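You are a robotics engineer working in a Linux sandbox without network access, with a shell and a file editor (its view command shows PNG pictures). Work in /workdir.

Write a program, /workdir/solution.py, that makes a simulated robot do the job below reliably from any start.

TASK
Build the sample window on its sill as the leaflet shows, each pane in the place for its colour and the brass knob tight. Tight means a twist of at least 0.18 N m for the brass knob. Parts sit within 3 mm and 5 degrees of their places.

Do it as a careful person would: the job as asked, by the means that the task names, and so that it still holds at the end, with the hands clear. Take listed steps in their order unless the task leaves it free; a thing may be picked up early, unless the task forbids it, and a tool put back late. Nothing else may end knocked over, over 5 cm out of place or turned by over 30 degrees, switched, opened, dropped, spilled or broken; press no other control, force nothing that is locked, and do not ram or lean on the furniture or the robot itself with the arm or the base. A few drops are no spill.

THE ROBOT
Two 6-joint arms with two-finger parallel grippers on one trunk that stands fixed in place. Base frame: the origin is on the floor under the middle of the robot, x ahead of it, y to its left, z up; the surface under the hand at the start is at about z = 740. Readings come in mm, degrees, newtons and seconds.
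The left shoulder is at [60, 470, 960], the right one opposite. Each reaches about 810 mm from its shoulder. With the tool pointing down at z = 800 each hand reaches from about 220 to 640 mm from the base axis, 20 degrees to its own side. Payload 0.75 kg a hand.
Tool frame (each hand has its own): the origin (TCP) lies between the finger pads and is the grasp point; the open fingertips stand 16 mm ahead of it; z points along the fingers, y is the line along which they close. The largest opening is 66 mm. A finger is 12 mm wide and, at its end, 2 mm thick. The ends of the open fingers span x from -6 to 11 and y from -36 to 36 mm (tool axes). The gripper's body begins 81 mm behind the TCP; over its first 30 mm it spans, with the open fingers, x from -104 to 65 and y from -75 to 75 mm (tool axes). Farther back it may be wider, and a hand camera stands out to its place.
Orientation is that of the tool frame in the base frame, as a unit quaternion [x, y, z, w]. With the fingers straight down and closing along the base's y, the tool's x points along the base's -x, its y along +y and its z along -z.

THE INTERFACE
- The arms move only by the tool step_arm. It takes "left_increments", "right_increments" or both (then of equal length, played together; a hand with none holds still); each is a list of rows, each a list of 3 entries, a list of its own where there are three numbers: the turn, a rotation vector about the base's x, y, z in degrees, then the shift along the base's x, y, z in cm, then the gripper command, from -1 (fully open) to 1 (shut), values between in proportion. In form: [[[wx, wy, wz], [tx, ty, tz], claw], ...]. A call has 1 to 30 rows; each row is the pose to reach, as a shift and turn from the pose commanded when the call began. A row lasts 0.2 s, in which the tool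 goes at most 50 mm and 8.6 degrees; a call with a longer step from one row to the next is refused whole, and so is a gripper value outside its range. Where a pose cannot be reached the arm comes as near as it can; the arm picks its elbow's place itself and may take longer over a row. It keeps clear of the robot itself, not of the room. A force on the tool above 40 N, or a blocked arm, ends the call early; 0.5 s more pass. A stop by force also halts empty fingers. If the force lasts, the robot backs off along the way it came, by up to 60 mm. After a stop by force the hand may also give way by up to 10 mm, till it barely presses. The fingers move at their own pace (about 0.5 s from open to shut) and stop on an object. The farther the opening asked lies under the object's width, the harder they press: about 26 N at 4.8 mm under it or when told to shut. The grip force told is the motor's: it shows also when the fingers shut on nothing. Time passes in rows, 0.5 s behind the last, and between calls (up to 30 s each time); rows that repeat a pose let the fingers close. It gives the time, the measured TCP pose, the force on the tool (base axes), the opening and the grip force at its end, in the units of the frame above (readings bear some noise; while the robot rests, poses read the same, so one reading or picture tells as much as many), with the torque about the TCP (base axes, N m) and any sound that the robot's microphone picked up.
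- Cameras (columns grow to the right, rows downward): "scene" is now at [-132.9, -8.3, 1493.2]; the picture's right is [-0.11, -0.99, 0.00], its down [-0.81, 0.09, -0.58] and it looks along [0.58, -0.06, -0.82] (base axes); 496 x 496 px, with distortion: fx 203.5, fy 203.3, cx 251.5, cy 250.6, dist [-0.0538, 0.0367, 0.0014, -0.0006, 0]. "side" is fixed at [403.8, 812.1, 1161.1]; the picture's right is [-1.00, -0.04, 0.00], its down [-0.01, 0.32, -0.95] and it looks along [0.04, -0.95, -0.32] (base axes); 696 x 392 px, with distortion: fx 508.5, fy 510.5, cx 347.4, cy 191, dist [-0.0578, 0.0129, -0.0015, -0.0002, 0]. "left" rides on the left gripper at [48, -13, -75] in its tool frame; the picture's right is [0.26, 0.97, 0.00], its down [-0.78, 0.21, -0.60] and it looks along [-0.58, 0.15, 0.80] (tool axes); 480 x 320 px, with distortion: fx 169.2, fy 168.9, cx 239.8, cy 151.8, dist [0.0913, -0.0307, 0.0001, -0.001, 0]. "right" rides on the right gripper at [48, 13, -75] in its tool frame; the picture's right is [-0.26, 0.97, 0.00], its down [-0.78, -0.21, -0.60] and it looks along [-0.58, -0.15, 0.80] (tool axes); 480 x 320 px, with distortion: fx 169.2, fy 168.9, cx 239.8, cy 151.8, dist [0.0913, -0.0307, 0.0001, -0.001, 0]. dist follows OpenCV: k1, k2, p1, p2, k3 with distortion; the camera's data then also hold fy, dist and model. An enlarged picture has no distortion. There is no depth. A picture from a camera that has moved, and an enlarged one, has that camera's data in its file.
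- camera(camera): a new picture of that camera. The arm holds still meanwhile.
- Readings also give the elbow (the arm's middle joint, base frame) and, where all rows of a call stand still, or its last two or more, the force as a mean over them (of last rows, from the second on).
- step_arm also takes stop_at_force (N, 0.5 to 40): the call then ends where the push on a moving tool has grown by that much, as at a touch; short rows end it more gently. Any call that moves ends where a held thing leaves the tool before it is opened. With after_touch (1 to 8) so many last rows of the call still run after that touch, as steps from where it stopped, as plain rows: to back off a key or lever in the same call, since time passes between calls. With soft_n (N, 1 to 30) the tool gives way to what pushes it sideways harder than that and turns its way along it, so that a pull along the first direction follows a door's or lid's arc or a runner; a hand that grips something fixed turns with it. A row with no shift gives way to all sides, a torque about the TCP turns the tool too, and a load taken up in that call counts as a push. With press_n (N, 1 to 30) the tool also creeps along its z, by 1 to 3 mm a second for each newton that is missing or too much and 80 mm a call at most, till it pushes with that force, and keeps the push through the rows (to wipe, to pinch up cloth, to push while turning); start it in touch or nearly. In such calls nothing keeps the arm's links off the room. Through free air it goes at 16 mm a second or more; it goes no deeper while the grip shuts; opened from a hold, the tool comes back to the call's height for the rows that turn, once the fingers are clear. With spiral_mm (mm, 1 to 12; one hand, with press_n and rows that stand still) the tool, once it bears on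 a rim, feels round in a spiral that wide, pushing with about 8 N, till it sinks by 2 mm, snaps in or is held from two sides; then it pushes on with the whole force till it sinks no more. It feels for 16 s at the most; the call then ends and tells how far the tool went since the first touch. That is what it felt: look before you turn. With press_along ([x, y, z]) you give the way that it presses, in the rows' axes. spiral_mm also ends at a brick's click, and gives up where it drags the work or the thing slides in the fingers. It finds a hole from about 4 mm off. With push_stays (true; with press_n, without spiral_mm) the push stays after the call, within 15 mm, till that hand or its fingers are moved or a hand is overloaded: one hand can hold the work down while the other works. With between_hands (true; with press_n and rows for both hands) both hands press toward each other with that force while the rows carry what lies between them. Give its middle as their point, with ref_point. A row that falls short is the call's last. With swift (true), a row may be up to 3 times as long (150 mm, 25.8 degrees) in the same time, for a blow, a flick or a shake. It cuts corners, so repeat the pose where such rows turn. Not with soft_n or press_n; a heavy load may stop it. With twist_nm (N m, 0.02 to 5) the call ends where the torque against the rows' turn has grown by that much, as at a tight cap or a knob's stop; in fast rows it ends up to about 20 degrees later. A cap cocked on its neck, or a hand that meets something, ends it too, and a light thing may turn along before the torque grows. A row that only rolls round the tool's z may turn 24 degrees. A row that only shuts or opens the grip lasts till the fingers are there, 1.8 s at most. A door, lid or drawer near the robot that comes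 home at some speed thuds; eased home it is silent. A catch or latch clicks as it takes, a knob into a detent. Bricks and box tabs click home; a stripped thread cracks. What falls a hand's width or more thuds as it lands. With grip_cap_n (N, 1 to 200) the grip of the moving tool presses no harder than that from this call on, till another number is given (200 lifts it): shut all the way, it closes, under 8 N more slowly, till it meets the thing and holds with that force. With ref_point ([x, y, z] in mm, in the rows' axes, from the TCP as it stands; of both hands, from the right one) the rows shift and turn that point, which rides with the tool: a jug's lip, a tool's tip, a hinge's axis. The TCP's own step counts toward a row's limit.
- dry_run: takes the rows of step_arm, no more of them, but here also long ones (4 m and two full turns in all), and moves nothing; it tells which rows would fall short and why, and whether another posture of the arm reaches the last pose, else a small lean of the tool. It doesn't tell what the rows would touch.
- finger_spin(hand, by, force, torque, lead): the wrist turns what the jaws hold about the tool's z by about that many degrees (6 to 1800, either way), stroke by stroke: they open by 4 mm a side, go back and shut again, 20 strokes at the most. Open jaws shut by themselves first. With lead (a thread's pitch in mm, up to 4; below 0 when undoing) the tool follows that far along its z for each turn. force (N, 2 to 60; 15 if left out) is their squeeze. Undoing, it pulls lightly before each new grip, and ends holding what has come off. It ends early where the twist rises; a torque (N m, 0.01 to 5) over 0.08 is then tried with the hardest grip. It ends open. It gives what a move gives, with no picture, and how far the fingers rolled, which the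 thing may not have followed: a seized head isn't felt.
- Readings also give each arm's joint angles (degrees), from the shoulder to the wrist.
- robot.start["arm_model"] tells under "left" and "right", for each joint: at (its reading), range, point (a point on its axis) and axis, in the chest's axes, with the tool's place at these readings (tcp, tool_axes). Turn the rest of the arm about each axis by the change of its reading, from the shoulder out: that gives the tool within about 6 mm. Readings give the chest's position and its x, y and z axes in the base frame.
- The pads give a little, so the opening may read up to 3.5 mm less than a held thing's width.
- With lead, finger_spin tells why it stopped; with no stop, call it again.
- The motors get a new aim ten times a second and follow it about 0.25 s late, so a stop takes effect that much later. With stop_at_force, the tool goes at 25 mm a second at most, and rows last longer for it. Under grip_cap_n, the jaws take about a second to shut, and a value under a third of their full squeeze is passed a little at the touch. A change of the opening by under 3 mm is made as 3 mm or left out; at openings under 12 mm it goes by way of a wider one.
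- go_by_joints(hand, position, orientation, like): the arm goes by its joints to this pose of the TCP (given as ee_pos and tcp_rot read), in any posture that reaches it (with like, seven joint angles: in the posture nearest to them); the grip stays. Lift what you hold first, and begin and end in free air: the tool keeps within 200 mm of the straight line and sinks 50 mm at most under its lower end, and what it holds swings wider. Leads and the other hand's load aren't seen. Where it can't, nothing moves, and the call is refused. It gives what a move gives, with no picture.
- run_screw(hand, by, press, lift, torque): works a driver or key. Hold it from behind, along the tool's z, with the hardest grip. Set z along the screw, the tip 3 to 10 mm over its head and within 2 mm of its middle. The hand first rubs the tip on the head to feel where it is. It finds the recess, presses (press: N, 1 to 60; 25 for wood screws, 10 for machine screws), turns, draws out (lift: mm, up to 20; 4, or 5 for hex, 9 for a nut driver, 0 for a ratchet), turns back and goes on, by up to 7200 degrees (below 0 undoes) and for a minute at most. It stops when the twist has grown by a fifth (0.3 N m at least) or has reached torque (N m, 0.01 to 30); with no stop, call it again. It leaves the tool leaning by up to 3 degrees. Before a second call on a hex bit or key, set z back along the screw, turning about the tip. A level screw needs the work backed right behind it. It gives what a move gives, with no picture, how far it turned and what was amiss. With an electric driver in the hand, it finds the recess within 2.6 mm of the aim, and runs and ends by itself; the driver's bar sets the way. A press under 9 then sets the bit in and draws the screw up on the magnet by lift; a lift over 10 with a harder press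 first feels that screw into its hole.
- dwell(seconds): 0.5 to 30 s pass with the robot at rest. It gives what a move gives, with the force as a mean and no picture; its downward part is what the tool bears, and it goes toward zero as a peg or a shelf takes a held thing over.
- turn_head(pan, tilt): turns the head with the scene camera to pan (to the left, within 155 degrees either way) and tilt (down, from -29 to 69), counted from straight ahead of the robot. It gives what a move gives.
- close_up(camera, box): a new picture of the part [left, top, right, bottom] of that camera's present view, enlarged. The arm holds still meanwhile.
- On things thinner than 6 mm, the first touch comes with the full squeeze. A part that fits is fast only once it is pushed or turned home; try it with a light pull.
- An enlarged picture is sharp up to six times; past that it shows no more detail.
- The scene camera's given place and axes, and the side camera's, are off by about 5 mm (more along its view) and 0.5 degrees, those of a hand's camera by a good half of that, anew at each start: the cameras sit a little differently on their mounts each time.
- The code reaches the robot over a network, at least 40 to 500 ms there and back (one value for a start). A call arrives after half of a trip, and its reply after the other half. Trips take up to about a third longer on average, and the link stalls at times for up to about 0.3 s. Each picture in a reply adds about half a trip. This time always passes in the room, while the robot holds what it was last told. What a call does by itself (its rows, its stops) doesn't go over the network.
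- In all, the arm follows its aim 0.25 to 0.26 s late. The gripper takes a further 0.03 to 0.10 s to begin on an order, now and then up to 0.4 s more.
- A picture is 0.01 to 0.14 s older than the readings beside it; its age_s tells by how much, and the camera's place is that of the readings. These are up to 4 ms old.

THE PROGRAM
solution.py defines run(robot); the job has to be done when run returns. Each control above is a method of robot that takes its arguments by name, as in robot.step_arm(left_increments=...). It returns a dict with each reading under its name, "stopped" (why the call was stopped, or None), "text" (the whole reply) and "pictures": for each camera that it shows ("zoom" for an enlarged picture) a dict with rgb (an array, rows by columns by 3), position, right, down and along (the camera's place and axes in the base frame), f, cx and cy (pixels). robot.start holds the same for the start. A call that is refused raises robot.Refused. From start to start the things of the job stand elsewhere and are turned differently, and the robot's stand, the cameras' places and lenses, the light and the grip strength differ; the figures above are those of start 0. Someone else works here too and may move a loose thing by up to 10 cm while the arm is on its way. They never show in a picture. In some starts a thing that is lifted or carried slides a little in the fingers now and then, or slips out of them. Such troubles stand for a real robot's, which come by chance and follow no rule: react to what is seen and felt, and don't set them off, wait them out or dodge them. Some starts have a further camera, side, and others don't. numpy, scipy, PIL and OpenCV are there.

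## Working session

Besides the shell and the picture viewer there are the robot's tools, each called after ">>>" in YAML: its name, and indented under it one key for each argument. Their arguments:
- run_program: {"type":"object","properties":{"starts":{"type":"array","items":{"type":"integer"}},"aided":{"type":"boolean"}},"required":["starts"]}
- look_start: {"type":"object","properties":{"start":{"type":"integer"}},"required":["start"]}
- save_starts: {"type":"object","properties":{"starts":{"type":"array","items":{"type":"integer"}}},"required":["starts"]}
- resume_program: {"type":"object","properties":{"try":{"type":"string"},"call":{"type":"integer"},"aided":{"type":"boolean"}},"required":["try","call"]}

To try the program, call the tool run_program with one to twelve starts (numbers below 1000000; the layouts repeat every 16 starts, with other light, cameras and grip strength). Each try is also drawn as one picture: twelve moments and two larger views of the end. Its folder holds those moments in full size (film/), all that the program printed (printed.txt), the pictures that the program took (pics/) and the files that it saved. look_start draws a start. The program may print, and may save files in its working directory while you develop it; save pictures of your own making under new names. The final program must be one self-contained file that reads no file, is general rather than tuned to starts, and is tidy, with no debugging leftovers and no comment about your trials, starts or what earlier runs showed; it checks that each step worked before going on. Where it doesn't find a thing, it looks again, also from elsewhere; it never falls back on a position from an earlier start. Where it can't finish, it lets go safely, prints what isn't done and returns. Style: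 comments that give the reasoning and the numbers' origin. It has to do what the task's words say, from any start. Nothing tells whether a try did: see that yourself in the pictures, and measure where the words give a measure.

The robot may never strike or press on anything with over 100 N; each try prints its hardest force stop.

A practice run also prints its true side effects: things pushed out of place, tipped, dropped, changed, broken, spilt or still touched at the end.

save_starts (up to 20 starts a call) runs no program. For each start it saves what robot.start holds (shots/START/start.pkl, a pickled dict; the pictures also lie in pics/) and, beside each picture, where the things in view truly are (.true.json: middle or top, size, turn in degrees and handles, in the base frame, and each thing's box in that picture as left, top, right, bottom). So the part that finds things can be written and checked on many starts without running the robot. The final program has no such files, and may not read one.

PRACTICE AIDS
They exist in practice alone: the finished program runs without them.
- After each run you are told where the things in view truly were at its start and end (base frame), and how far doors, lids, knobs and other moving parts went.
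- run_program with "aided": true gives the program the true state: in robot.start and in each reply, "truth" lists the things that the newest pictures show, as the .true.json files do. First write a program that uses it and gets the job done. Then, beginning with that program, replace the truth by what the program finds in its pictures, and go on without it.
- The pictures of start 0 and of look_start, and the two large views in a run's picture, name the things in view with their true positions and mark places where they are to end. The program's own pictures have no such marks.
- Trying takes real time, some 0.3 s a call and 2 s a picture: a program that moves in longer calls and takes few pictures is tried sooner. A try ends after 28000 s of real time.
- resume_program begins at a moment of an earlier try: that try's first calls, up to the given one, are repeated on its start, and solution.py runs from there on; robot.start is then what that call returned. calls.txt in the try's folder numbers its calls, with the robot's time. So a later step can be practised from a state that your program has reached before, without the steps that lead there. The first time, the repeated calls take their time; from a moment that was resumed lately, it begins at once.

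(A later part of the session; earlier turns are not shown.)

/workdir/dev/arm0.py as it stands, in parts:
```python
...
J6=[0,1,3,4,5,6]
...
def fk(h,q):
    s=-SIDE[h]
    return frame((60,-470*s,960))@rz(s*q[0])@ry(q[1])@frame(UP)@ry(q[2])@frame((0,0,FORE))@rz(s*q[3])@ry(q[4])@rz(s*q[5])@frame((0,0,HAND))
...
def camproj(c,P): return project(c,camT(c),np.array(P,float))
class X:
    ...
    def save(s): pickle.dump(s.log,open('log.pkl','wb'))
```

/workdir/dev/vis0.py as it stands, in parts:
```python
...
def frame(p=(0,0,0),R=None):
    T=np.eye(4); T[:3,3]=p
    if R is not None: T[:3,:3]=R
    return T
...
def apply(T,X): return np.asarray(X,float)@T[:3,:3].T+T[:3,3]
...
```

>>> run_program:
  starts: [0]

```text
start 0: the program ran to its end; ended at 1184 s after 73 calls; force stops 0; side effects: none; picture: runs/006_start0/film.png
truly, at the start (base frame, mm): window stile middle [646.0, 276.0, 837.0], turned -80.0 degrees; window mullion middle [577.0, 264.0, 845.0], turned -80.0 degrees; window stile middle [508.0, 252.0, 837.0], turned 100.0 degrees; frosted pane middle [563.0, -293.0, 781.0], turned -88.0 degrees; bronze pane middle [463.0, -296.0, 781.0], turned -88.0 degrees; tinted pane middle [613.0, -291.0, 781.0], turned -88.0 degrees; solar pane middle [513.0, -294.0, 781.0], turned -88.0 degrees; glazing bar middle [359.0, 83.0, 748.0], turned -92.0 degrees; glazing bar middle [336.0, -92.0, 748.0], turned -134.0 degrees; head rail middle [427.0, -16.0, 749.0], turned -96.0 degrees; brass knob middle [412.0, 176.0, 752.0], turned 57.0 degrees; post block middle [577.0, 264.0, 754.0], turned -80.0 degrees; window sill middle [525.0, -10.0, 755.0], turned -90.0 degrees; pane block middle [538.0, -294.0, 750.0], turned -88.0 degrees
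truly, at the end (base frame, mm): window stile middle [646.0, 276.0, 837.0], turned -80.0 degrees; window mullion middle [577.0, 264.0, 845.0], turned -80.0 degrees; window stile middle [508.0, 252.0, 837.0], turned 100.0 degrees; frosted pane middle [563.0, -293.0, 781.0], turned -88.0 degrees; bronze pane middle [463.0, -296.0, 781.0], turned -88.0 degrees; tinted pane middle [613.0, -291.0, 781.0], turned -88.0 degrees; solar pane middle [513.0, -294.0, 781.0], turned -88.0 degrees; glazing bar middle [359.0, 83.0, 748.0], turned -92.0 degrees; glazing bar middle [336.0, -92.0, 748.0], turned -134.0 degrees; head rail middle [427.0, -16.0, 749.0], turned -96.0 degrees; brass knob middle [412.0, 176.0, 752.0], turned 57.0 degrees; window sill middle [525.0, -10.0, 755.0], turned -90.0 degrees; pane block middle [538.0, -294.0, 750.0], turned -88.0 degrees; post block middle [577.0, 264.0, 754.0], turned -80.0 degrees
0.22  0.6 ]
y3 666.8 [ -0.3  -1.2 -12.4] [ 0.6   0.94 -0.19] [-0.12 -1.21 -0.23  0.02  0.23  0.32]
  dwell 697.4 [  0.4   0.8 -12.6] [ 0.6   1.14 -0.08] [ 0.08 -1.21 -0.33  0.02  0.13  0.32]
y3 698.6 [ -0.5   2.4 -12.6] [ 0.52  1.22 -0.1 ] [ 0.2  -0.92 -0.78 -0.07  0.12  0.5 ]
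  dwell 729.2 [ -0.3   1.1 -11.7] [ 0.52  1.02 -0.21] [ 0.1  -0.92 -0.58 -0.07  0.12  0.4 ]
back 731.1 [ -0.5   2.2 -13.3] [ 0.68  1.22 -0.1 ] [ 0.2  -0.92 -0.78 -0.07  0.12  0.4 ]
  dwell 761.7 [ -0.4   0.8 -12.1] [ 0.68  1.02 -0.21] [ 0.1  -0.92 -0.58  0.03  0.12  0.4 ]
back 763.5 [ -0.7   2.8 -13.4] [0.76 1.34 0.04] [ 0.2  -0.92 -0.78  0.03  0.12  0.4 ]
  dwell 794.1 [ -0.4   0.9 -11.6] [ 0.6   1.1  -0.23] [ 0.1  -1.02 -0.48  0.03  0.12  0.4 ]
back 795.9 [ -0.8   1.9 -12. ] [0.84 1.41 0.02] [ 0.1  -1.02 -0.48  0.13 -0.18  0.  ]
  dwell 826.5 [-0.2 -0.  -9.7] [ 0.76  1.1  -0.23] [ 0.   -1.12  0.12  0.23 -0.38 -0.1 ]
back 828.4 [ -0.4   1.9 -11.7] [ 0.86  1.39 -0.06] [ 0.1  -1.12 -0.18  0.23 -0.38  0.  ]
  dwell 859.0 [ -0.5   0.4 -11.1] [ 0.84  1.22 -0.1 ] [ 0.   -1.12  0.02  0.23 -0.28  0.  ]
back 860.8 [ -0.2   2.6 -12.9] [1.01 1.43 0.1 ] [ 0.2  -1.12 -0.38  0.23 -0.28  0.1 ]
  dwell 891.4 [  0.1   1.1 -10.9] [ 0.76  1.1  -0.23] [ 0.   -1.22  0.12  0.23 -0.38  0.1 ]
back 893.3 [ -0.4   2.8 -13.1] [ 1.01  1.55 -0.1 ] [ 0.2  -1.22 -0.28  0.23 -0.38  0.1 ]
  dwell 923.9 [  0.4   0.9 -11.1] [ 0.84  1.17 -0.25] [ 0.   -1.22  0.12  0.23 -0.38  0.  ]
go 926.5 [  3.3  -1.7 -11.7] [0.87 1.5  0.08] [ 0.08 -2.37  0.41  0.    0.06  0.08]
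  dwell 957.1 [  0.7  -0.7 -10. ] [ 0.87  1.5  -0.03] [-0.02 -1.77  0.01  0.   -0.14 -0.02]
  dwell 987.7 [ 0.7 -0.4 -8.2] [ 0.74  1.18 -0.03] [-0.02 -1.47  0.01  0.1  -0.14 -0.02]
go 991.7 [ 1.6  2.1 -8.5] [0.96 0.57 0.51] [ 0.12  0.28 -1.76  0.54  0.37  0.24]
  dwell 1022.4 [  1.2   0.1 -12.4] [0.74 0.69 0.07] [ 0.02 -0.72 -0.56  0.24  0.07  0.24]
  dwell 1053.0 [  1.4  -0.3 -15.7] [ 0.92  0.93 -0.17] [ 0.02 -1.22 -0.16  0.24 -0.13  0.24]
go 1057.2 [  1.   -3.1 -23.6] [0.72 2.44 0.02] [-0.35 -2.24 -0.34  0.13 -0.24 -0.32]
  dwell 1087.8 [ -0.3  -1.1 -18.6] [0.69 1.93 0.13] [-0.15 -1.54 -0.54  0.23 -0.14 -0.32]
  dwell 1118.4 [ -0.5  -0.7 -15.2] [0.54 1.72 0.2 ] [-0.15 -1.14 -0.54  0.23 -0.14 -0.32]
go 1122.5 [ 0.6 -0.2 -1.6] [0.18 0.06 0.14] [ 0.04 -0.31  0.22  0.23 -0.23 -0.2 ]
  dwell 1153.1 [-1.7  0.7 -7.6] [ 0.99  0.39 -0.08] [-0.16 -0.71 -0.08  0.23 -0.33 -0.2 ]
  dwell 1183.7 [-1.7  0.5 -9.6] [ 1.21  0.56 -0.03] [-0.26 -0.91 -0.08  0.23 -0.33 -0.2 ]
```

```bash
cd /workdir; head -100 runs/006_start0/printed.txt
```

```text
clock: 2.1
left_ee_pos: [476.0, 151.3, 992.6]
left_tcp_rot: [0.684, 0.685, -0.183, 0.172]
left_contact_force: [-13.9, 6.9, -2.5]
left_moment: [0.24, 0.16, -0.16]
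left_grip_width: 66.1
left_gripper_force: 0.0
left_joint angles: [27.9, 24.1, 0.0, 74.1, 27.6, 70.3, -68.8]
left_elbow: [216.1, 387.0, 1210.0]
right_ee_pos: [313.7, -163.9, 1063.1]
right_tcp_rot: [-0.001, 1.0, -0.005, -0.003]
right_contact_force: [-0.9, 0.2, 0.1]
right_moment: [-0.05, -0.07, -0.01]
right_grip_width: 66.1
right_gripper_force: 0.1
right_joint angles: [50.4, 7.9, 0.0, 79.4, -0.1, 93.4, 50.2]
right_elbow: [124.1, -392.9, 1248.9]
chest position: [0.1, 0.2, 960.1]
chest axes: [[1.0, 0.0, 0.0], [0.0, 1.0, 0.0], [0.0, 0.0, 1.0]]
head pan, tilt: [-6.4, 54.6]
gbj 2.1 [-4.   1.3 -7.4] [ 0.93  0.88 -0.15] [-0.24 -0.09 -1.06  0.45  0.02 -0.19]
  dwell 32.8 [-1.1  1.  -8.7] [0.67 0.71 0.15] [-0.04 -0.49 -0.66  0.25  0.22 -0.09]
  dwell 63.4 [ -0.6   1.  -10.4] [0.67 0.87 0.1 ] [-0.04 -0.69 -0.66  0.25  0.22  0.01]
real 19.607933282852173
zero 64.2 [ -0.6   1.  -10.5] [0.67 0.87 0.1 ] [-0.04 -0.69 -0.66  0.25  0.22  0.01]
zero 65.0 [ -0.5   1.  -10.5] [0.67 0.87 0.1 ] [-0.04 -0.69 -0.66  0.25  0.22  0.01]
zero 65.8 [ -0.5   1.  -10.5] [0.67 0.91 0.26] [-0.04 -0.69 -0.66  0.25  0.22  0.01]
zero 66.7 [ -0.5   1.  -10.6] [0.75 0.95 0.08] [-0.04 -0.69 -0.66  0.25  0.22  0.01]
zero 67.5 [ -0.5   1.  -10.6] [0.75 0.95 0.08] [-0.04 -0.69 -0.66  0.25  0.22  0.01]
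  dwell 98.1 [ -0.8   1.  -11.5] [0.75 0.95 0.08] [-0.04 -0.79 -0.66  0.25  0.22  0.01]
y.3 98.9 [ -0.8   0.7 -11.6] [0.75 0.95 0.08] [-0.07 -0.82 -0.61  0.26  0.22 -0.03]
  dwell 129.5 [ -0.8   0.7 -11.9] [0.85 1.04 0.14] [-0.07 -0.92 -0.61  0.26  0.22 -0.03]
y.3 130.4 [ -0.8   0.4 -12. ] [0.85 1.04 0.14] [-0.1  -0.95 -0.56  0.27  0.22 -0.07]
  dwell 161.0 [ -0.7   0.3 -11.9] [0.85 1.04 0.14] [-0.1  -0.95 -0.56  0.27  0.22 -0.07]
y.3 161.8 [ -0.7  -0.  -11.9] [0.85 1.04 0.14] [-0.14 -0.98 -0.52  0.28  0.22 -0.11]
  dwell 192.4 [ -0.7  -0.  -11.9] [0.85 1.04 0.14] [-0.14 -0.98 -0.52  0.28  0.22 -0.11]
y.3 193.2 [ -0.7  -0.2 -12. ] [0.85 1.04 0.14] [-0.17 -1.01 -0.47  0.29  0.22 -0.14]
  dwell 223.8 [ -0.5   0.4 -12.3] [0.75 1.14 0.2 ] [-0.07 -1.01 -0.57  0.19  0.22 -0.04]
y.3 224.7 [ -0.5   0.1 -12.3] [0.75 1.14 0.2 ] [-0.1  -1.04 -0.52  0.2   0.22 -0.08]
  dwell 255.3 [ -0.4   0.2 -12.2] [0.75 1.14 0.2 ] [-0.1  -1.04 -0.52  0.2   0.22 -0.08]
y.3 256.1 [ -0.5  -0.1 -12.3] [ 0.77  1.08 -0.04] [-0.13 -1.07 -0.48  0.21  0.22 -0.02]
  dwell 286.7 [ -1.2   0.9 -13.4] [0.85 1.2  0.1 ] [-0.03 -0.97 -0.88  0.21  0.32 -0.02]
y.3 287.6 [ -1.2   0.6 -13.4] [0.85 1.2  0.1 ] [-0.07 -1.   -0.83  0.22  0.32 -0.06]
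  dwell 318.2 [ -0.7   0.8 -12.6] [0.75 1.1  0.04] [-0.07 -0.9  -0.73  0.22  0.32  0.04]
y.3 319.0 [ -0.7   0.5 -12.6] [0.75 1.1  0.04] [-0.1  -0.92 -0.68  0.23  0.32  0.  ]
  dwell 349.6 [ -0.7   0.5 -12.3] [0.85 1.04 0.14] [-0.1  -0.92 -0.68  0.23  0.32  0.  ]
rz 350.4 [ -0.7   0.5 -12.3] [0.85 1.12 0.27] [-0.1  -0.92 -0.68  0.23  0.32 -0.15]
  dwell 381.0 [ -0.7   0.5 -12.3] [0.85 1.12 0.27] [-0.1  -0.92 -0.68  0.23  0.32 -0.15]
rz 381.9 [ -0.7   0.5 -12.3] [0.85 1.19 0.4 ] [-0.1  -0.92 -0.68  0.23  0.32 -0.3 ]
  dwell 412.5 [ -0.3   0.6 -10.9] [ 0.77  0.95 -0.2 ] [ 0.   -1.02 -0.28  0.33  0.02  0.1 ]
rz 413.3 [ -0.3   0.6 -10.9] [ 0.77  1.02 -0.07] [ 0.   -1.02 -0.28  0.33  0.02 -0.05]
  dwell 443.9 [  0.2   1.4 -11.8] [ 0.83  1.12 -0.02] [ 0.   -1.02 -0.28  0.43  0.02 -0.05]
rz 444.7 [  0.2   1.4 -11.8] [0.83 1.19 0.11] [ 0.   -1.02 -0.28  0.43  0.02 -0.2 ]
  dwell 475.3 [ -0.1   1.2 -12.2] [0.83 1.19 0.11] [ 0.   -1.02 -0.38  0.43  0.02 -0.1 ]
rz 476.2 [ -0.1   1.2 -12.3] [0.83 1.27 0.24] [ 0.   -1.02 -0.38  0.43  0.02 -0.25]
  dwell 506.8 [  0.    1.2 -12.3] [0.83 1.27 0.24] [ 0.   -1.02 -0.38  0.43  0.02 -0.25]
rz 507.6 [ -0.1   0.9 -12.1] [ 0.85  1.04 -0.13] [ 0.   -1.02 -0.38  0.23  0.02  0.3 ]
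  dwell 538.2 [  0.3   1.4 -12.5] [ 0.68  1.06 -0.05] [ 0.1  -1.12 -0.48  0.03  0.12  0.3 ]
y3 539.4 [  0.8  -0.6 -12.9] [ 0.68  1.02 -0.21] [-0.02 -1.31 -0.03  0.12  0.13  0.32]
  dwell 570.0 [ -0.    1.4 -13.4] [ 0.68  1.22 -0.1 ] [ 0.08 -1.21 -0.43  0.02  0.13  0.32]
y3 571.3 [ -0.6   3.2 -13.4] [ 0.7   1.2  -0.17] [ 0.3  -0.92 -0.88 -0.07  0.12  0.6 ]
  dwell 601.9 [ -0.2   1.3 -11.9] [ 0.6   0.94 -0.19] [ 0.1  -0.92 -0.58  0.03  0.12  0.6 ]
y3 603.1 [ -0.5  -1.4 -12.4] [ 0.6   1.06 -0.39] [-0.22 -1.21 -0.23  0.12  0.23  0.22]
  dwell 633.7 [ -0.    0.6 -13.4] [ 0.6   1.14 -0.08] [ 0.08 -1.11 -0.53  0.02  0.23  0.32]
y3 635.0 [ -0.1   3.3 -13.2] [ 0.6   1.14 -0.08] [ 0.3  -0.92 -0.88 -0.07  0.22  0.6 ]
  dwell 665.6 [ -0.1   1.5 -11.9] [ 0.52  1.02 -0.21] [ 0.2  -0.92 -0.58 -0.07  0.22  0.6 ]
y3 666.8 [ -0.3  -1.2 -12.4] [ 0.6   0.94 -0.19] [-0.12 -1.21 -0.23  0.02  0.23  0.32]
  dwell 697.4 [  0.4   0.8 -12.6] [ 0.6   1.14 -0.08] [ 0.08 -1.21 -0.33  0.02  0.13  0.32]
y3 698.6 [ -0.5   2.4 -12.6] [ 0.52  1.22 -0.1 ] [ 0.2  -0.92 -0.78 -0.07  0.12  0.5 ]
  dwell 729.2 [ -0.3   1.1 -11.7] [ 0.52  1.02 -0.21] [ 0.1  -0.92 -0.58 -0.07  0.12  0.4 ]
back 731.1 [ -0.5   2.2 -13.3] [ 0.68  1.22 -0.1 ] [ 0.2  -0.92 -0.78 -0.07  0.12  0.4 ]
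  dwell 761.7 [ -0.4   0.8 -12.1] [ 0.68  1.02 -0.21] [ 0.1  -0.92 -0.58  0.03  0.12  0.4 ]
back 763.5 [ -0.7   2.8 -13.4] [0.76 1.34 0.04] [ 0.2  -0.92 -0.78  0.03  0.12  0.4 ]
  dwell 794.1 [ -0.4   0.9 -11.6] [ 0.6   1.1  -0.23] [ 0.1  -1.02 -0.48  0.03  0.12  0.4 ]
back 795.9 [ -0.8   1.9 -12. ] [0.84 1.41 0.02] [ 0.1  -1.02 -0.48  0.13 -0.18  0.  ]
  dwell 826.5 [-0.2 -0.  -9.7] [ 0.76  1.1  -0.23] [ 0.   -1.12  0.12  0.23 -0.38 -0.1 ]
back 828.4 [ -0.4   1.9 -11.7] [ 0.86  1.39 -0.06] [ 0.1  -1.12 -0.18  0.23 -0.38  0.  ]
  dwell 859.0 [ -0.5   0.4 -11.1] [ 0.84  1.22 -0.1 ] [ 0.   -1.12  0.02  0.23 -0.28  0.  ]
back 860.8 [ -0.2   2.6 -12.9] [1.01 1.43 0.1 ] [ 0.2  -1.12 -0.38  0.23 -0.28  0.1 ]
  dwell 891.4 [  0.1   1.1 -10.9] [ 0.76  1.1  -0.23] [ 0.   -1.22  0.12  0.23 -0.38  0.1 ]
back 893.3 [ -0.4   2.8 -13.1] [ 1.01  1.55 -0.1 ] [ 0.2  -1.22 -0.28  0.23 -0.38  0.1 ]
  dwell 923.9 [  0.4   0.9 -11.1] [ 0.84  1.17 -0.25] [ 0.   -1.22  0.12  0.23 -0.38  0.  ]
go 926.5 [  3.3  -1.7 -11.7] [0.87 1.5  0.08] [ 0.08 -2.37  0.41  0.    0.06  0.08]
  dwell 957.1 [  0.7  -0.7 -10. ] [ 0.87  1.5  -0.03] [-0.02 -1.77  0.01  0.   -0.14 -0.02]
  dwell 987.7 [ 0.7 -0.4 -8.2] [ 0.74  1.18 -0.03] [-0.02 -1.47  0.01  0.1  -0.14 -0.02]
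go 991.7 [ 1.6  2.1 -8.5] [0.96 0.57 0.51] [ 0.12  0.28 -1.76  0.54  0.37  0.24]
  dwell 1022.4 [  1.2   0.1 -12.4] [0.74 0.69 0.07] [ 0.02 -0.72 -0.56  0.24  0.07  0.24]
  dwell 1053.0 [  1.4  -0.3 -15.7] [ 0.92  0.93 -0.17] [ 0.02 -1.22 -0.16  0.24 -0.13  0.24]
go 1057.2 [  1.   -3.1 -23.6] [0.72 2.44 0.02] [-0.35 -2.24 -0.34  0.13 -0.24 -0.32]
  dwell 1087.8 [ -0.3  -1.1 -18.6] [0.69 1.93 0.13] [-0.15 -1.54 -0.54  0.23 -0.14 -0.32]
  dwell 1118.4 [ -0.5  -0.7 -15.2] [0.54 1.72 0.2 ] [-0.15 -1.14 -0.54  0.23 -0.14 -0.32]
go 1122.5 [ 0.6 -0.2 -1.6] [0.18 0.06 0.14] [ 0.04 -0.31  0.22  0.23 -0.23 -0.2 ]
  dwell 1153.1 [-1.7  0.7 -7.6] [ 0.99  0.39 -0.08] [-0.16 -0.71 -0.08  0.23 -0.33 -0.2 ]
  dwell 1183.7 [-1.7  0.5 -9.6] [ 1.21  0.56 -0.03] [-0.26 -0.91 -0.08  0.23 -0.33 -0.2 ]
```

```bash
cd /workdir; cat > /tmp/a.py <<'E'
import sys; sys.path.insert(0,'dev')
from geo import *
exec(open('dev/arm0.py').read())
L=pickle.load(open('runs/005_start0/log.pkl','rb'))
ims=[]
for i in (29,34,44,49):
    e=L[i]; p=e[4]; r=e[5]; h='left'
    T=frame(r[h+'_ee_pos'],Rot.from_quat(r[h+'_tcp_rot']).as_matrix())
    im=np.clip(255*(p['rgb']/255.)**.6,0,255).astype(np.uint8); im=cv2.resize(im,None,fx=1.4,fy=1.4,interpolation=cv2.INTER_CUBIC)
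    ax=0 if abs(T[0,0])>.7 else 1
    for z in range(-240,21,20):
        for a in range(-120,121,20):
            P=np.zeros(3); P[ax]=a; P[2]=z
            u=camproj(p,apply(T,P))*1.4
            cv2.circle(im,tuple(np.round(u).astype(int).tolist()),2 if a%100 and z%100 else 3,(255,0,0) if a and z else (0,255,0),-1)
    cv2.putText(im,'axis %d sign %.0f w %.0f'%(ax,T[0,ax],r['left_grip_width']),(10,30),0,.8,(255,255,0),2)
    ims.append(im[:,180:-180])
Image.fromarray(np.vstack([np.hstack(ims[:2]),np.hstack(ims[2:])])).save('/tmp/h.png')
E
python3 /tmp/a.py
```

```text
(no output)
```

View /tmp/h.png

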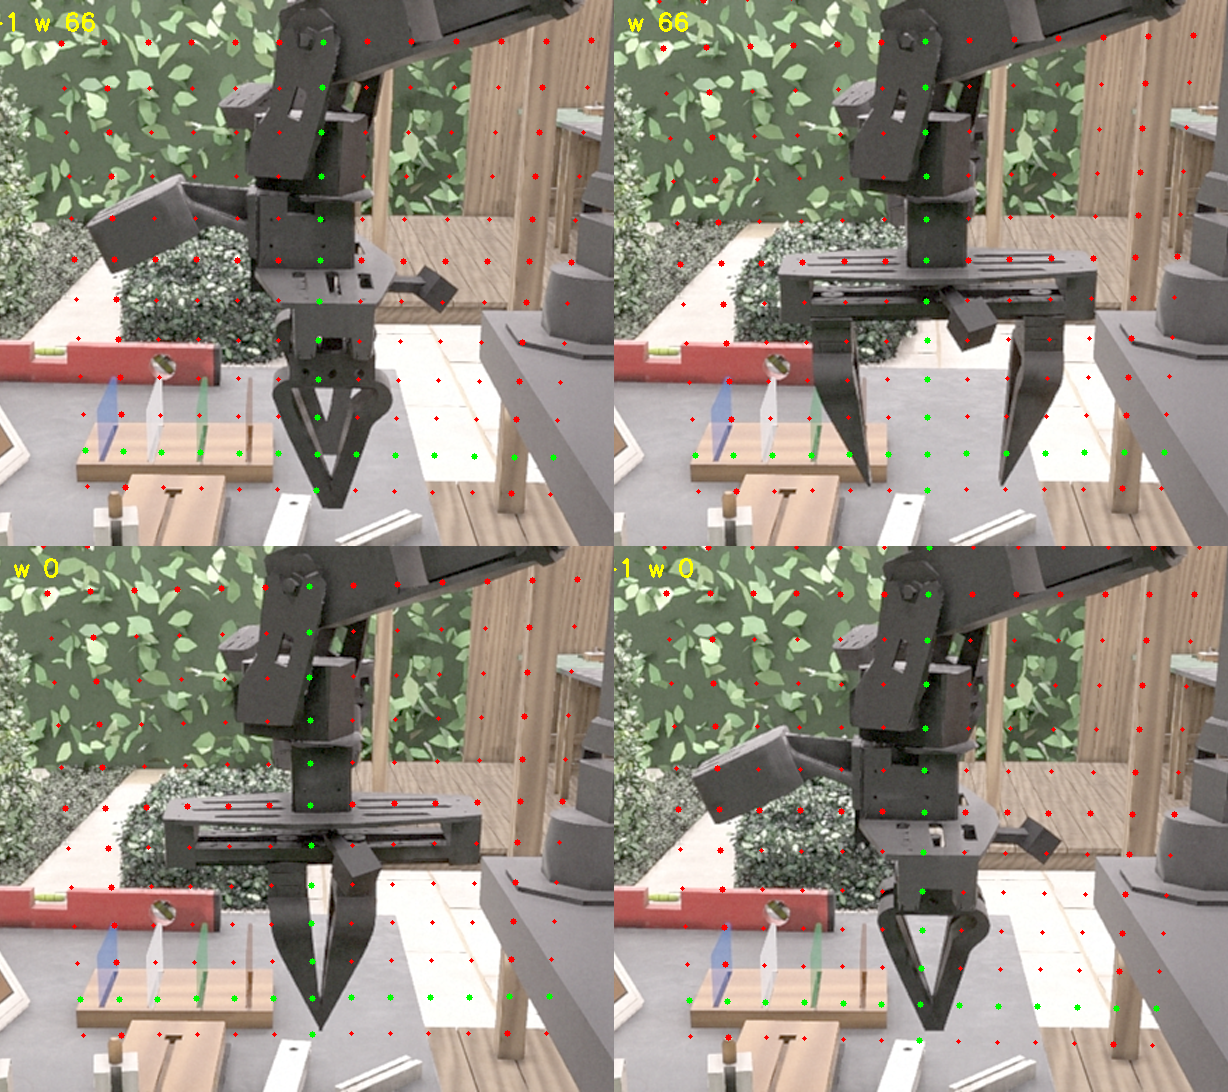

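```bash
cd /workdir; cat > /tmp/a.py <<'E'
import sys; sys.path.insert(0,'dev')
from geo import *
exec(open('dev/arm0.py').read())
def jac(h,q):
    T=fk(h,q); J=[]
    for i in range(6):
        d=np.zeros(6); d[i]=1e-5; U=fk(h,q+d); J.append(np.r_[(U-T)[:3,3]/1000,Rot.from_matrix(U[:3,:3]@T[:3,:3].T).as_rotvec()]/1e-5)
    return np.array(J).T
L=pickle.load(open('runs/005_start0/log.pkl','rb'))
for hh in ('left','right'):
  E=[];TT=[]
  for i,e in enumerate(L):
    if e[0]=='joint' and e[1]==hh:
        h=e[1]; r=e[3]
        qj=np.radians(np.array(r[h+'_joint angles'])[J6]); tau=jac(h,qj).T@np.r_[r.get(h+'_mean force',r[h+'_contact_force']),r[h+'_moment']]
        E.append(np.degrees(e[2]-qj)); TT.append(tau)
        if i%2==0 or 1: print(h[0],E[-1],tau)
  E=np.array(E);TT=np.array(TT)
  for j in range(6):
    a=np.polyfit(E[:,j],TT[:,j],1); print(j,'Nm/deg',a,'res',np.std(TT[:,j]-np.polyval(a,E[:,j])),np.corrcoef(E[:,j],TT[:,j])[0,1])
E
python3 /tmp/a.py | awk 'NR<=24 || /Nm/ || (NR>44 && NR<90)'
```

```text
l [ 0.17 -0.38  0.48 -0.54 -1.37 -0.2 ] [ 2.39  0.72  4.29 -0.57  3.73 -0.03]
l [ 0.32 -0.43  0.63 -0.56 -1.39  0.17] [ 1.92  0.99  4.43 -0.81  3.31 -0.08]
l [ 0.47 -0.58  0.88 -0.69 -1.52  0.25] [ 2.14  0.61  3.83 -0.57  3.04 -0.07]
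l [ 0.42 -0.43  1.03 -0.41 -1.34 -0.08] [ 0.42 -0.73  1.42 -0.25  1.46 -0.02]
l [ 0.57 -0.28  1.08 -0.54 -0.97  0.2 ] [-0.24 -2.63 -2.2   0.45 -0.8  -0.07]
l [ 0.52 -0.53  1.23 -0.46 -1.29  0.37] [-0.26 -1.6  -0.24 -0.11  0.34 -0.08]
l [ 0.57 -0.58  1.28 -0.69 -1.32  0.15] [ 0.47 -1.61 -0.11  0.05  0.56 -0.08]
l [ 0.42 -0.43  0.93 -0.51 -0.94 -0.08] [-0.29 -1.92 -1.17  0.15 -0.28 -0.08]
l [ 0.47 -0.48  1.08 -0.74 -1.17  0.2 ] [ 0.05 -2.48 -1.41  0.36 -0.17 -0.04]
l [ 0.42 -0.33  1.03 -0.46 -1.09 -0.13] [ 0.2  -1.55 -0.63  0.12  0.05 -0.07]
l [ 0.37 -0.58  1.18 -0.29 -1.52 -0.15] [ 0.86 -0.33  1.61 -0.41  1.6  -0.08]
l [ 0.22 -0.83  1.03 -0.66 -1.69 -0.33] [ 1.25 -0.24  1.63  0.02  1.8   0.03]
l [ 0.17 -0.98  0.98 -0.74 -1.87 -0.2 ] [ 2.2   0.59  2.83 -0.09  2.56  0.05]
l [ 0.12 -1.13  0.93 -0.71 -1.94 -0.58] [ 2.62  1.99  4.98 -0.62  3.62  0.02]
l [ 0.27 -1.28  0.88 -0.59 -1.62 -0.15] [ 0.57  0.68  1.81 -0.21  1.48  0.08]
l [ 0.22 -1.43  0.73 -0.96 -1.39 -0.13] [0.86 0.61 1.02 0.06 0.85 0.04]
l [ 0.27 -1.58  1.08 -0.74 -1.77 -0.4 ] [ 1.76  2.31  4.03 -0.58  2.37  0.06]
l [ 0.32 -1.73  1.03 -0.51 -1.74 -0.18] [ 0.38  1.84  1.99 -0.37  1.08  0.03]
l [ 0.17 -1.88  1.08 -0.79 -1.92 -0.15] [ 1.54  2.05  2.88 -0.31  1.82  0.04]
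l [ 0.22 -2.03  0.93 -1.06 -1.59 -0.13] [-0.38  0.79 -0.77  0.2  -0.9   0.06]
l [ 0.17 -2.18  1.18 -0.74 -1.97 -0.4 ] [ 1.16  3.37  4.22 -0.76  2.08  0.05]
l [ 0.22 -2.33  1.13 -0.71 -1.54 -0.28] [-0.52  2.21  0.55 -0.29 -0.75  0.04]
l [ 0.17 -2.48  0.98 -0.89 -1.82  0.05] [-0.32  1.77  0.34 -0.08 -0.43  0.06]
l [ 0.12 -2.53  0.83 -0.86 -1.69 -0.23] [ 0.02  3.21  2.45 -0.56  0.66  0.05]
l [ 0.37 -1.28  1.18 -0.24 -1.57 -0.3 ] [-0.19 -0.16 -0.42 -0.04 -0.37 -0.07]
l [ 0.37 -1.28  1.18 -0.34 -1.57 -0.3 ] [-0.24 -0.01 -0.24 -0.09 -0.3  -0.05]
l [ 0.37 -1.28  1.18 -0.34 -1.57 -0.3 ] [-0.2   0.03 -0.18 -0.09 -0.2  -0.04]
0 Nm/deg [-5.16  1.75] res 1.1432716377857115 -0.5516575179000305
1 Nm/deg [-1.35 -1.67] res 1.3564123744878551 -0.674131342444158
2 Nm/deg [-6.81  7.94] res 2.308290705994478 -0.5675849296295261
3 Nm/deg [0.35 0.06] res 0.33250195864286536 0.21974454460716533
4 Nm/deg [-2.12 -3.46] res 2.0078202446549636 -0.3165891996262147
5 Nm/deg [-0.12 -0.03] res 0.05458076091157832 -0.4802881456836388
r [ 0.59  0.89 -0.09 -1.05 -0.32  1.05] [-0.24 -2.42 -2.33 -0.15 -0.39 -0.08]
r [ 0.54  0.74 -0.04 -1.17 -0.34  1.43] [-0.4  -1.8  -0.77 -0.22 -0.03 -0.05]
r [ 0.59  0.89 -0.19 -0.9   0.03  1.4 ] [-0.39 -1.64 -2.01 -0.24 -0.84 -0.08]
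r [ 0.64  0.94 -0.04 -1.02 -0.19  1.48] [-0.43 -2.41 -2.52 -0.26 -0.81 -0.11]
r [ 0.69  1.09 -0.19 -1.35 -0.12  1.55] [-0.   -2.26 -2.14 -0.05 -0.75 -0.05]
r [ 0.64  0.74 -0.04 -1.07 -0.64  1.23] [ 0.18 -0.95  1.3  -0.05  1.04 -0.05]
r [ 0.59  0.89  0.11 -0.9  -0.47  1.1 ] [-0.21 -1.85 -1.23 -0.17 -0.26 -0.07]
r [ 0.64  0.94  0.06 -1.12 -0.39  1.28] [-0.04 -2.12 -2.22 -0.02 -0.8  -0.06]
r [ 0.69  0.99 -0.09 -0.95 -0.02  1.25] [-0.23 -2.32 -2.43 -0.12 -0.81 -0.09]
r [ 0.74  0.94 -0.14 -1.17  0.06  1.43] [ 0.03 -2.4  -2.65  0.01 -0.84 -0.09]
r [ 0.59  0.79  0.01 -0.9  -0.17  1.1 ] [-0.13 -1.71 -1.3  -0.12 -0.39 -0.07]
r [ 0.44  0.64 -0.24 -1.27 -0.44  1.23] [ 0.24 -1.45 -0.83  0.12  0.28 -0.01]
r [ 0.39  0.49 -0.39 -1.25 -0.62  1.25] [ 0.4  -0.35  0.21  0.17  0.52 -0.02]
r [ 0.34  0.34 -0.54 -1.22 -0.29  0.78] [ 0.13 -0.26 -0.24  0.18  0.19  0.07]
r [ 0.39  0.19 -0.69 -1.4  -0.57  1.  ] [0.36 0.78 1.45 0.18 0.79 0.07]
r [ 0.24  0.04 -0.74 -1.07 -0.84  0.83] [0.25 1.65 3.74 0.1  2.01 0.09]
r [ 0.39 -0.11 -0.59 -1.35 -1.02  1.05] [0.23 2.1  4.05 0.11 1.93 0.11]
r [ 0.34 -0.26 -0.64 -1.02 -0.79  0.98] [0.22 1.86 2.74 0.12 1.3  0.06]
r [ 0.49 -0.41 -0.69 -1.2  -0.67  1.3 ] [ 0.02  2.26  3.8  -0.03  1.84  0.01]
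r [ 0.44 -0.56 -0.64 -1.27 -0.74  1.13] [0.2  2.61 3.75 0.04 1.57 0.02]
r [ 0.39 -0.71 -0.69 -1.45 -0.62  1.25] [0.19 2.77 3.   0.08 1.14 0.06]
r [ 0.54 -0.76 -0.64 -1.22 -0.69  1.08] [-0.22  2.86  3.2  -0.02  1.24  0.07]
r [ 0.39 -0.91 -0.79 -1.4  -0.77  1.2 ] [0.42 3.07 3.29 0.22 1.13 0.07]
r [ 0.24 -1.06 -0.64 -1.27 -0.64  1.13] [-0.04  2.5   2.32  0.1   0.8   0.09]
r [ 0.29 -1.21 -0.69 -1.15 -0.72  0.95] [-0.34  3.11  2.73 -0.03  0.85  0.1 ]
r [ 0.34 -1.26 -0.54 -1.42 -0.59  1.28] [-0.04  3.56  3.33  0.05  0.77  0.05]
r [ 0.29 -1.41 -0.49 -1.3  -0.77  1.3 ] [-0.18  3.13  2.15  0.04  0.51  0.07]
r [ 0.34 -1.56 -0.34 -1.57 -0.74  1.03] [0.09 3.42 1.74 0.13 0.14 0.08]
r [ 0.39 -1.61 -0.29 -1.65 -1.12  1.25] [0.11 3.63 2.92 0.16 0.83 0.07]
r [ 0.34 -1.46 -0.34 -1.62 -0.69  1.18] [ 0.08  2.73  1.08  0.13 -0.05  0.06]
r [ 0.39 -1.51 -0.29 -1.7  -0.97  1.4 ] [-0.1   3.74  3.19  0.11  0.89  0.11]
r [ 0.54 -1.36 -0.14 -1.32 -0.39  1.48] [-0.22  1.17 -2.03 -0.11 -1.52 -0.02]
r [ 0.69 -1.21  0.01 -1.15 -0.42  1.45] [ 0.3   1.03 -1.21 -0.05 -1.29 -0.09]
r [ 0.74 -1.06  0.16 -1.47 -0.34  1.73] [-0.03 -0.04 -4.18 -0.15 -2.82 -0.08]
r [ 0.69 -0.81  0.21 -1.2  -0.47  1.5 ] [-0.75 -0.19 -3.13 -0.37 -2.18 -0.07]
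r [ 0.44 -0.66  0.26 -1.22 -0.39  1.18] [ 0.26 -0.38 -3.13  0.02 -2.09 -0.03]
0 Nm/deg [-0.49  0.2 ] res 0.26894574751731753 -0.2426595815213731
1 Nm/deg [-2.06  0.02] res 0.9742614076059462 -0.8677482044458908
2 Nm/deg [-7.19 -1.79] res 1.2160496291618308 -0.862059556809825
3 Nm/deg [-0.38 -0.5 ] res 0.11213004745409827 -0.5486186635024194
4 Nm/deg [-3.1  -1.67] res 0.8201459765722582 -0.7060249103187394
5 Nm/deg [-0.18  0.22] res 0.054471911810601625 -0.5522822275878312
```

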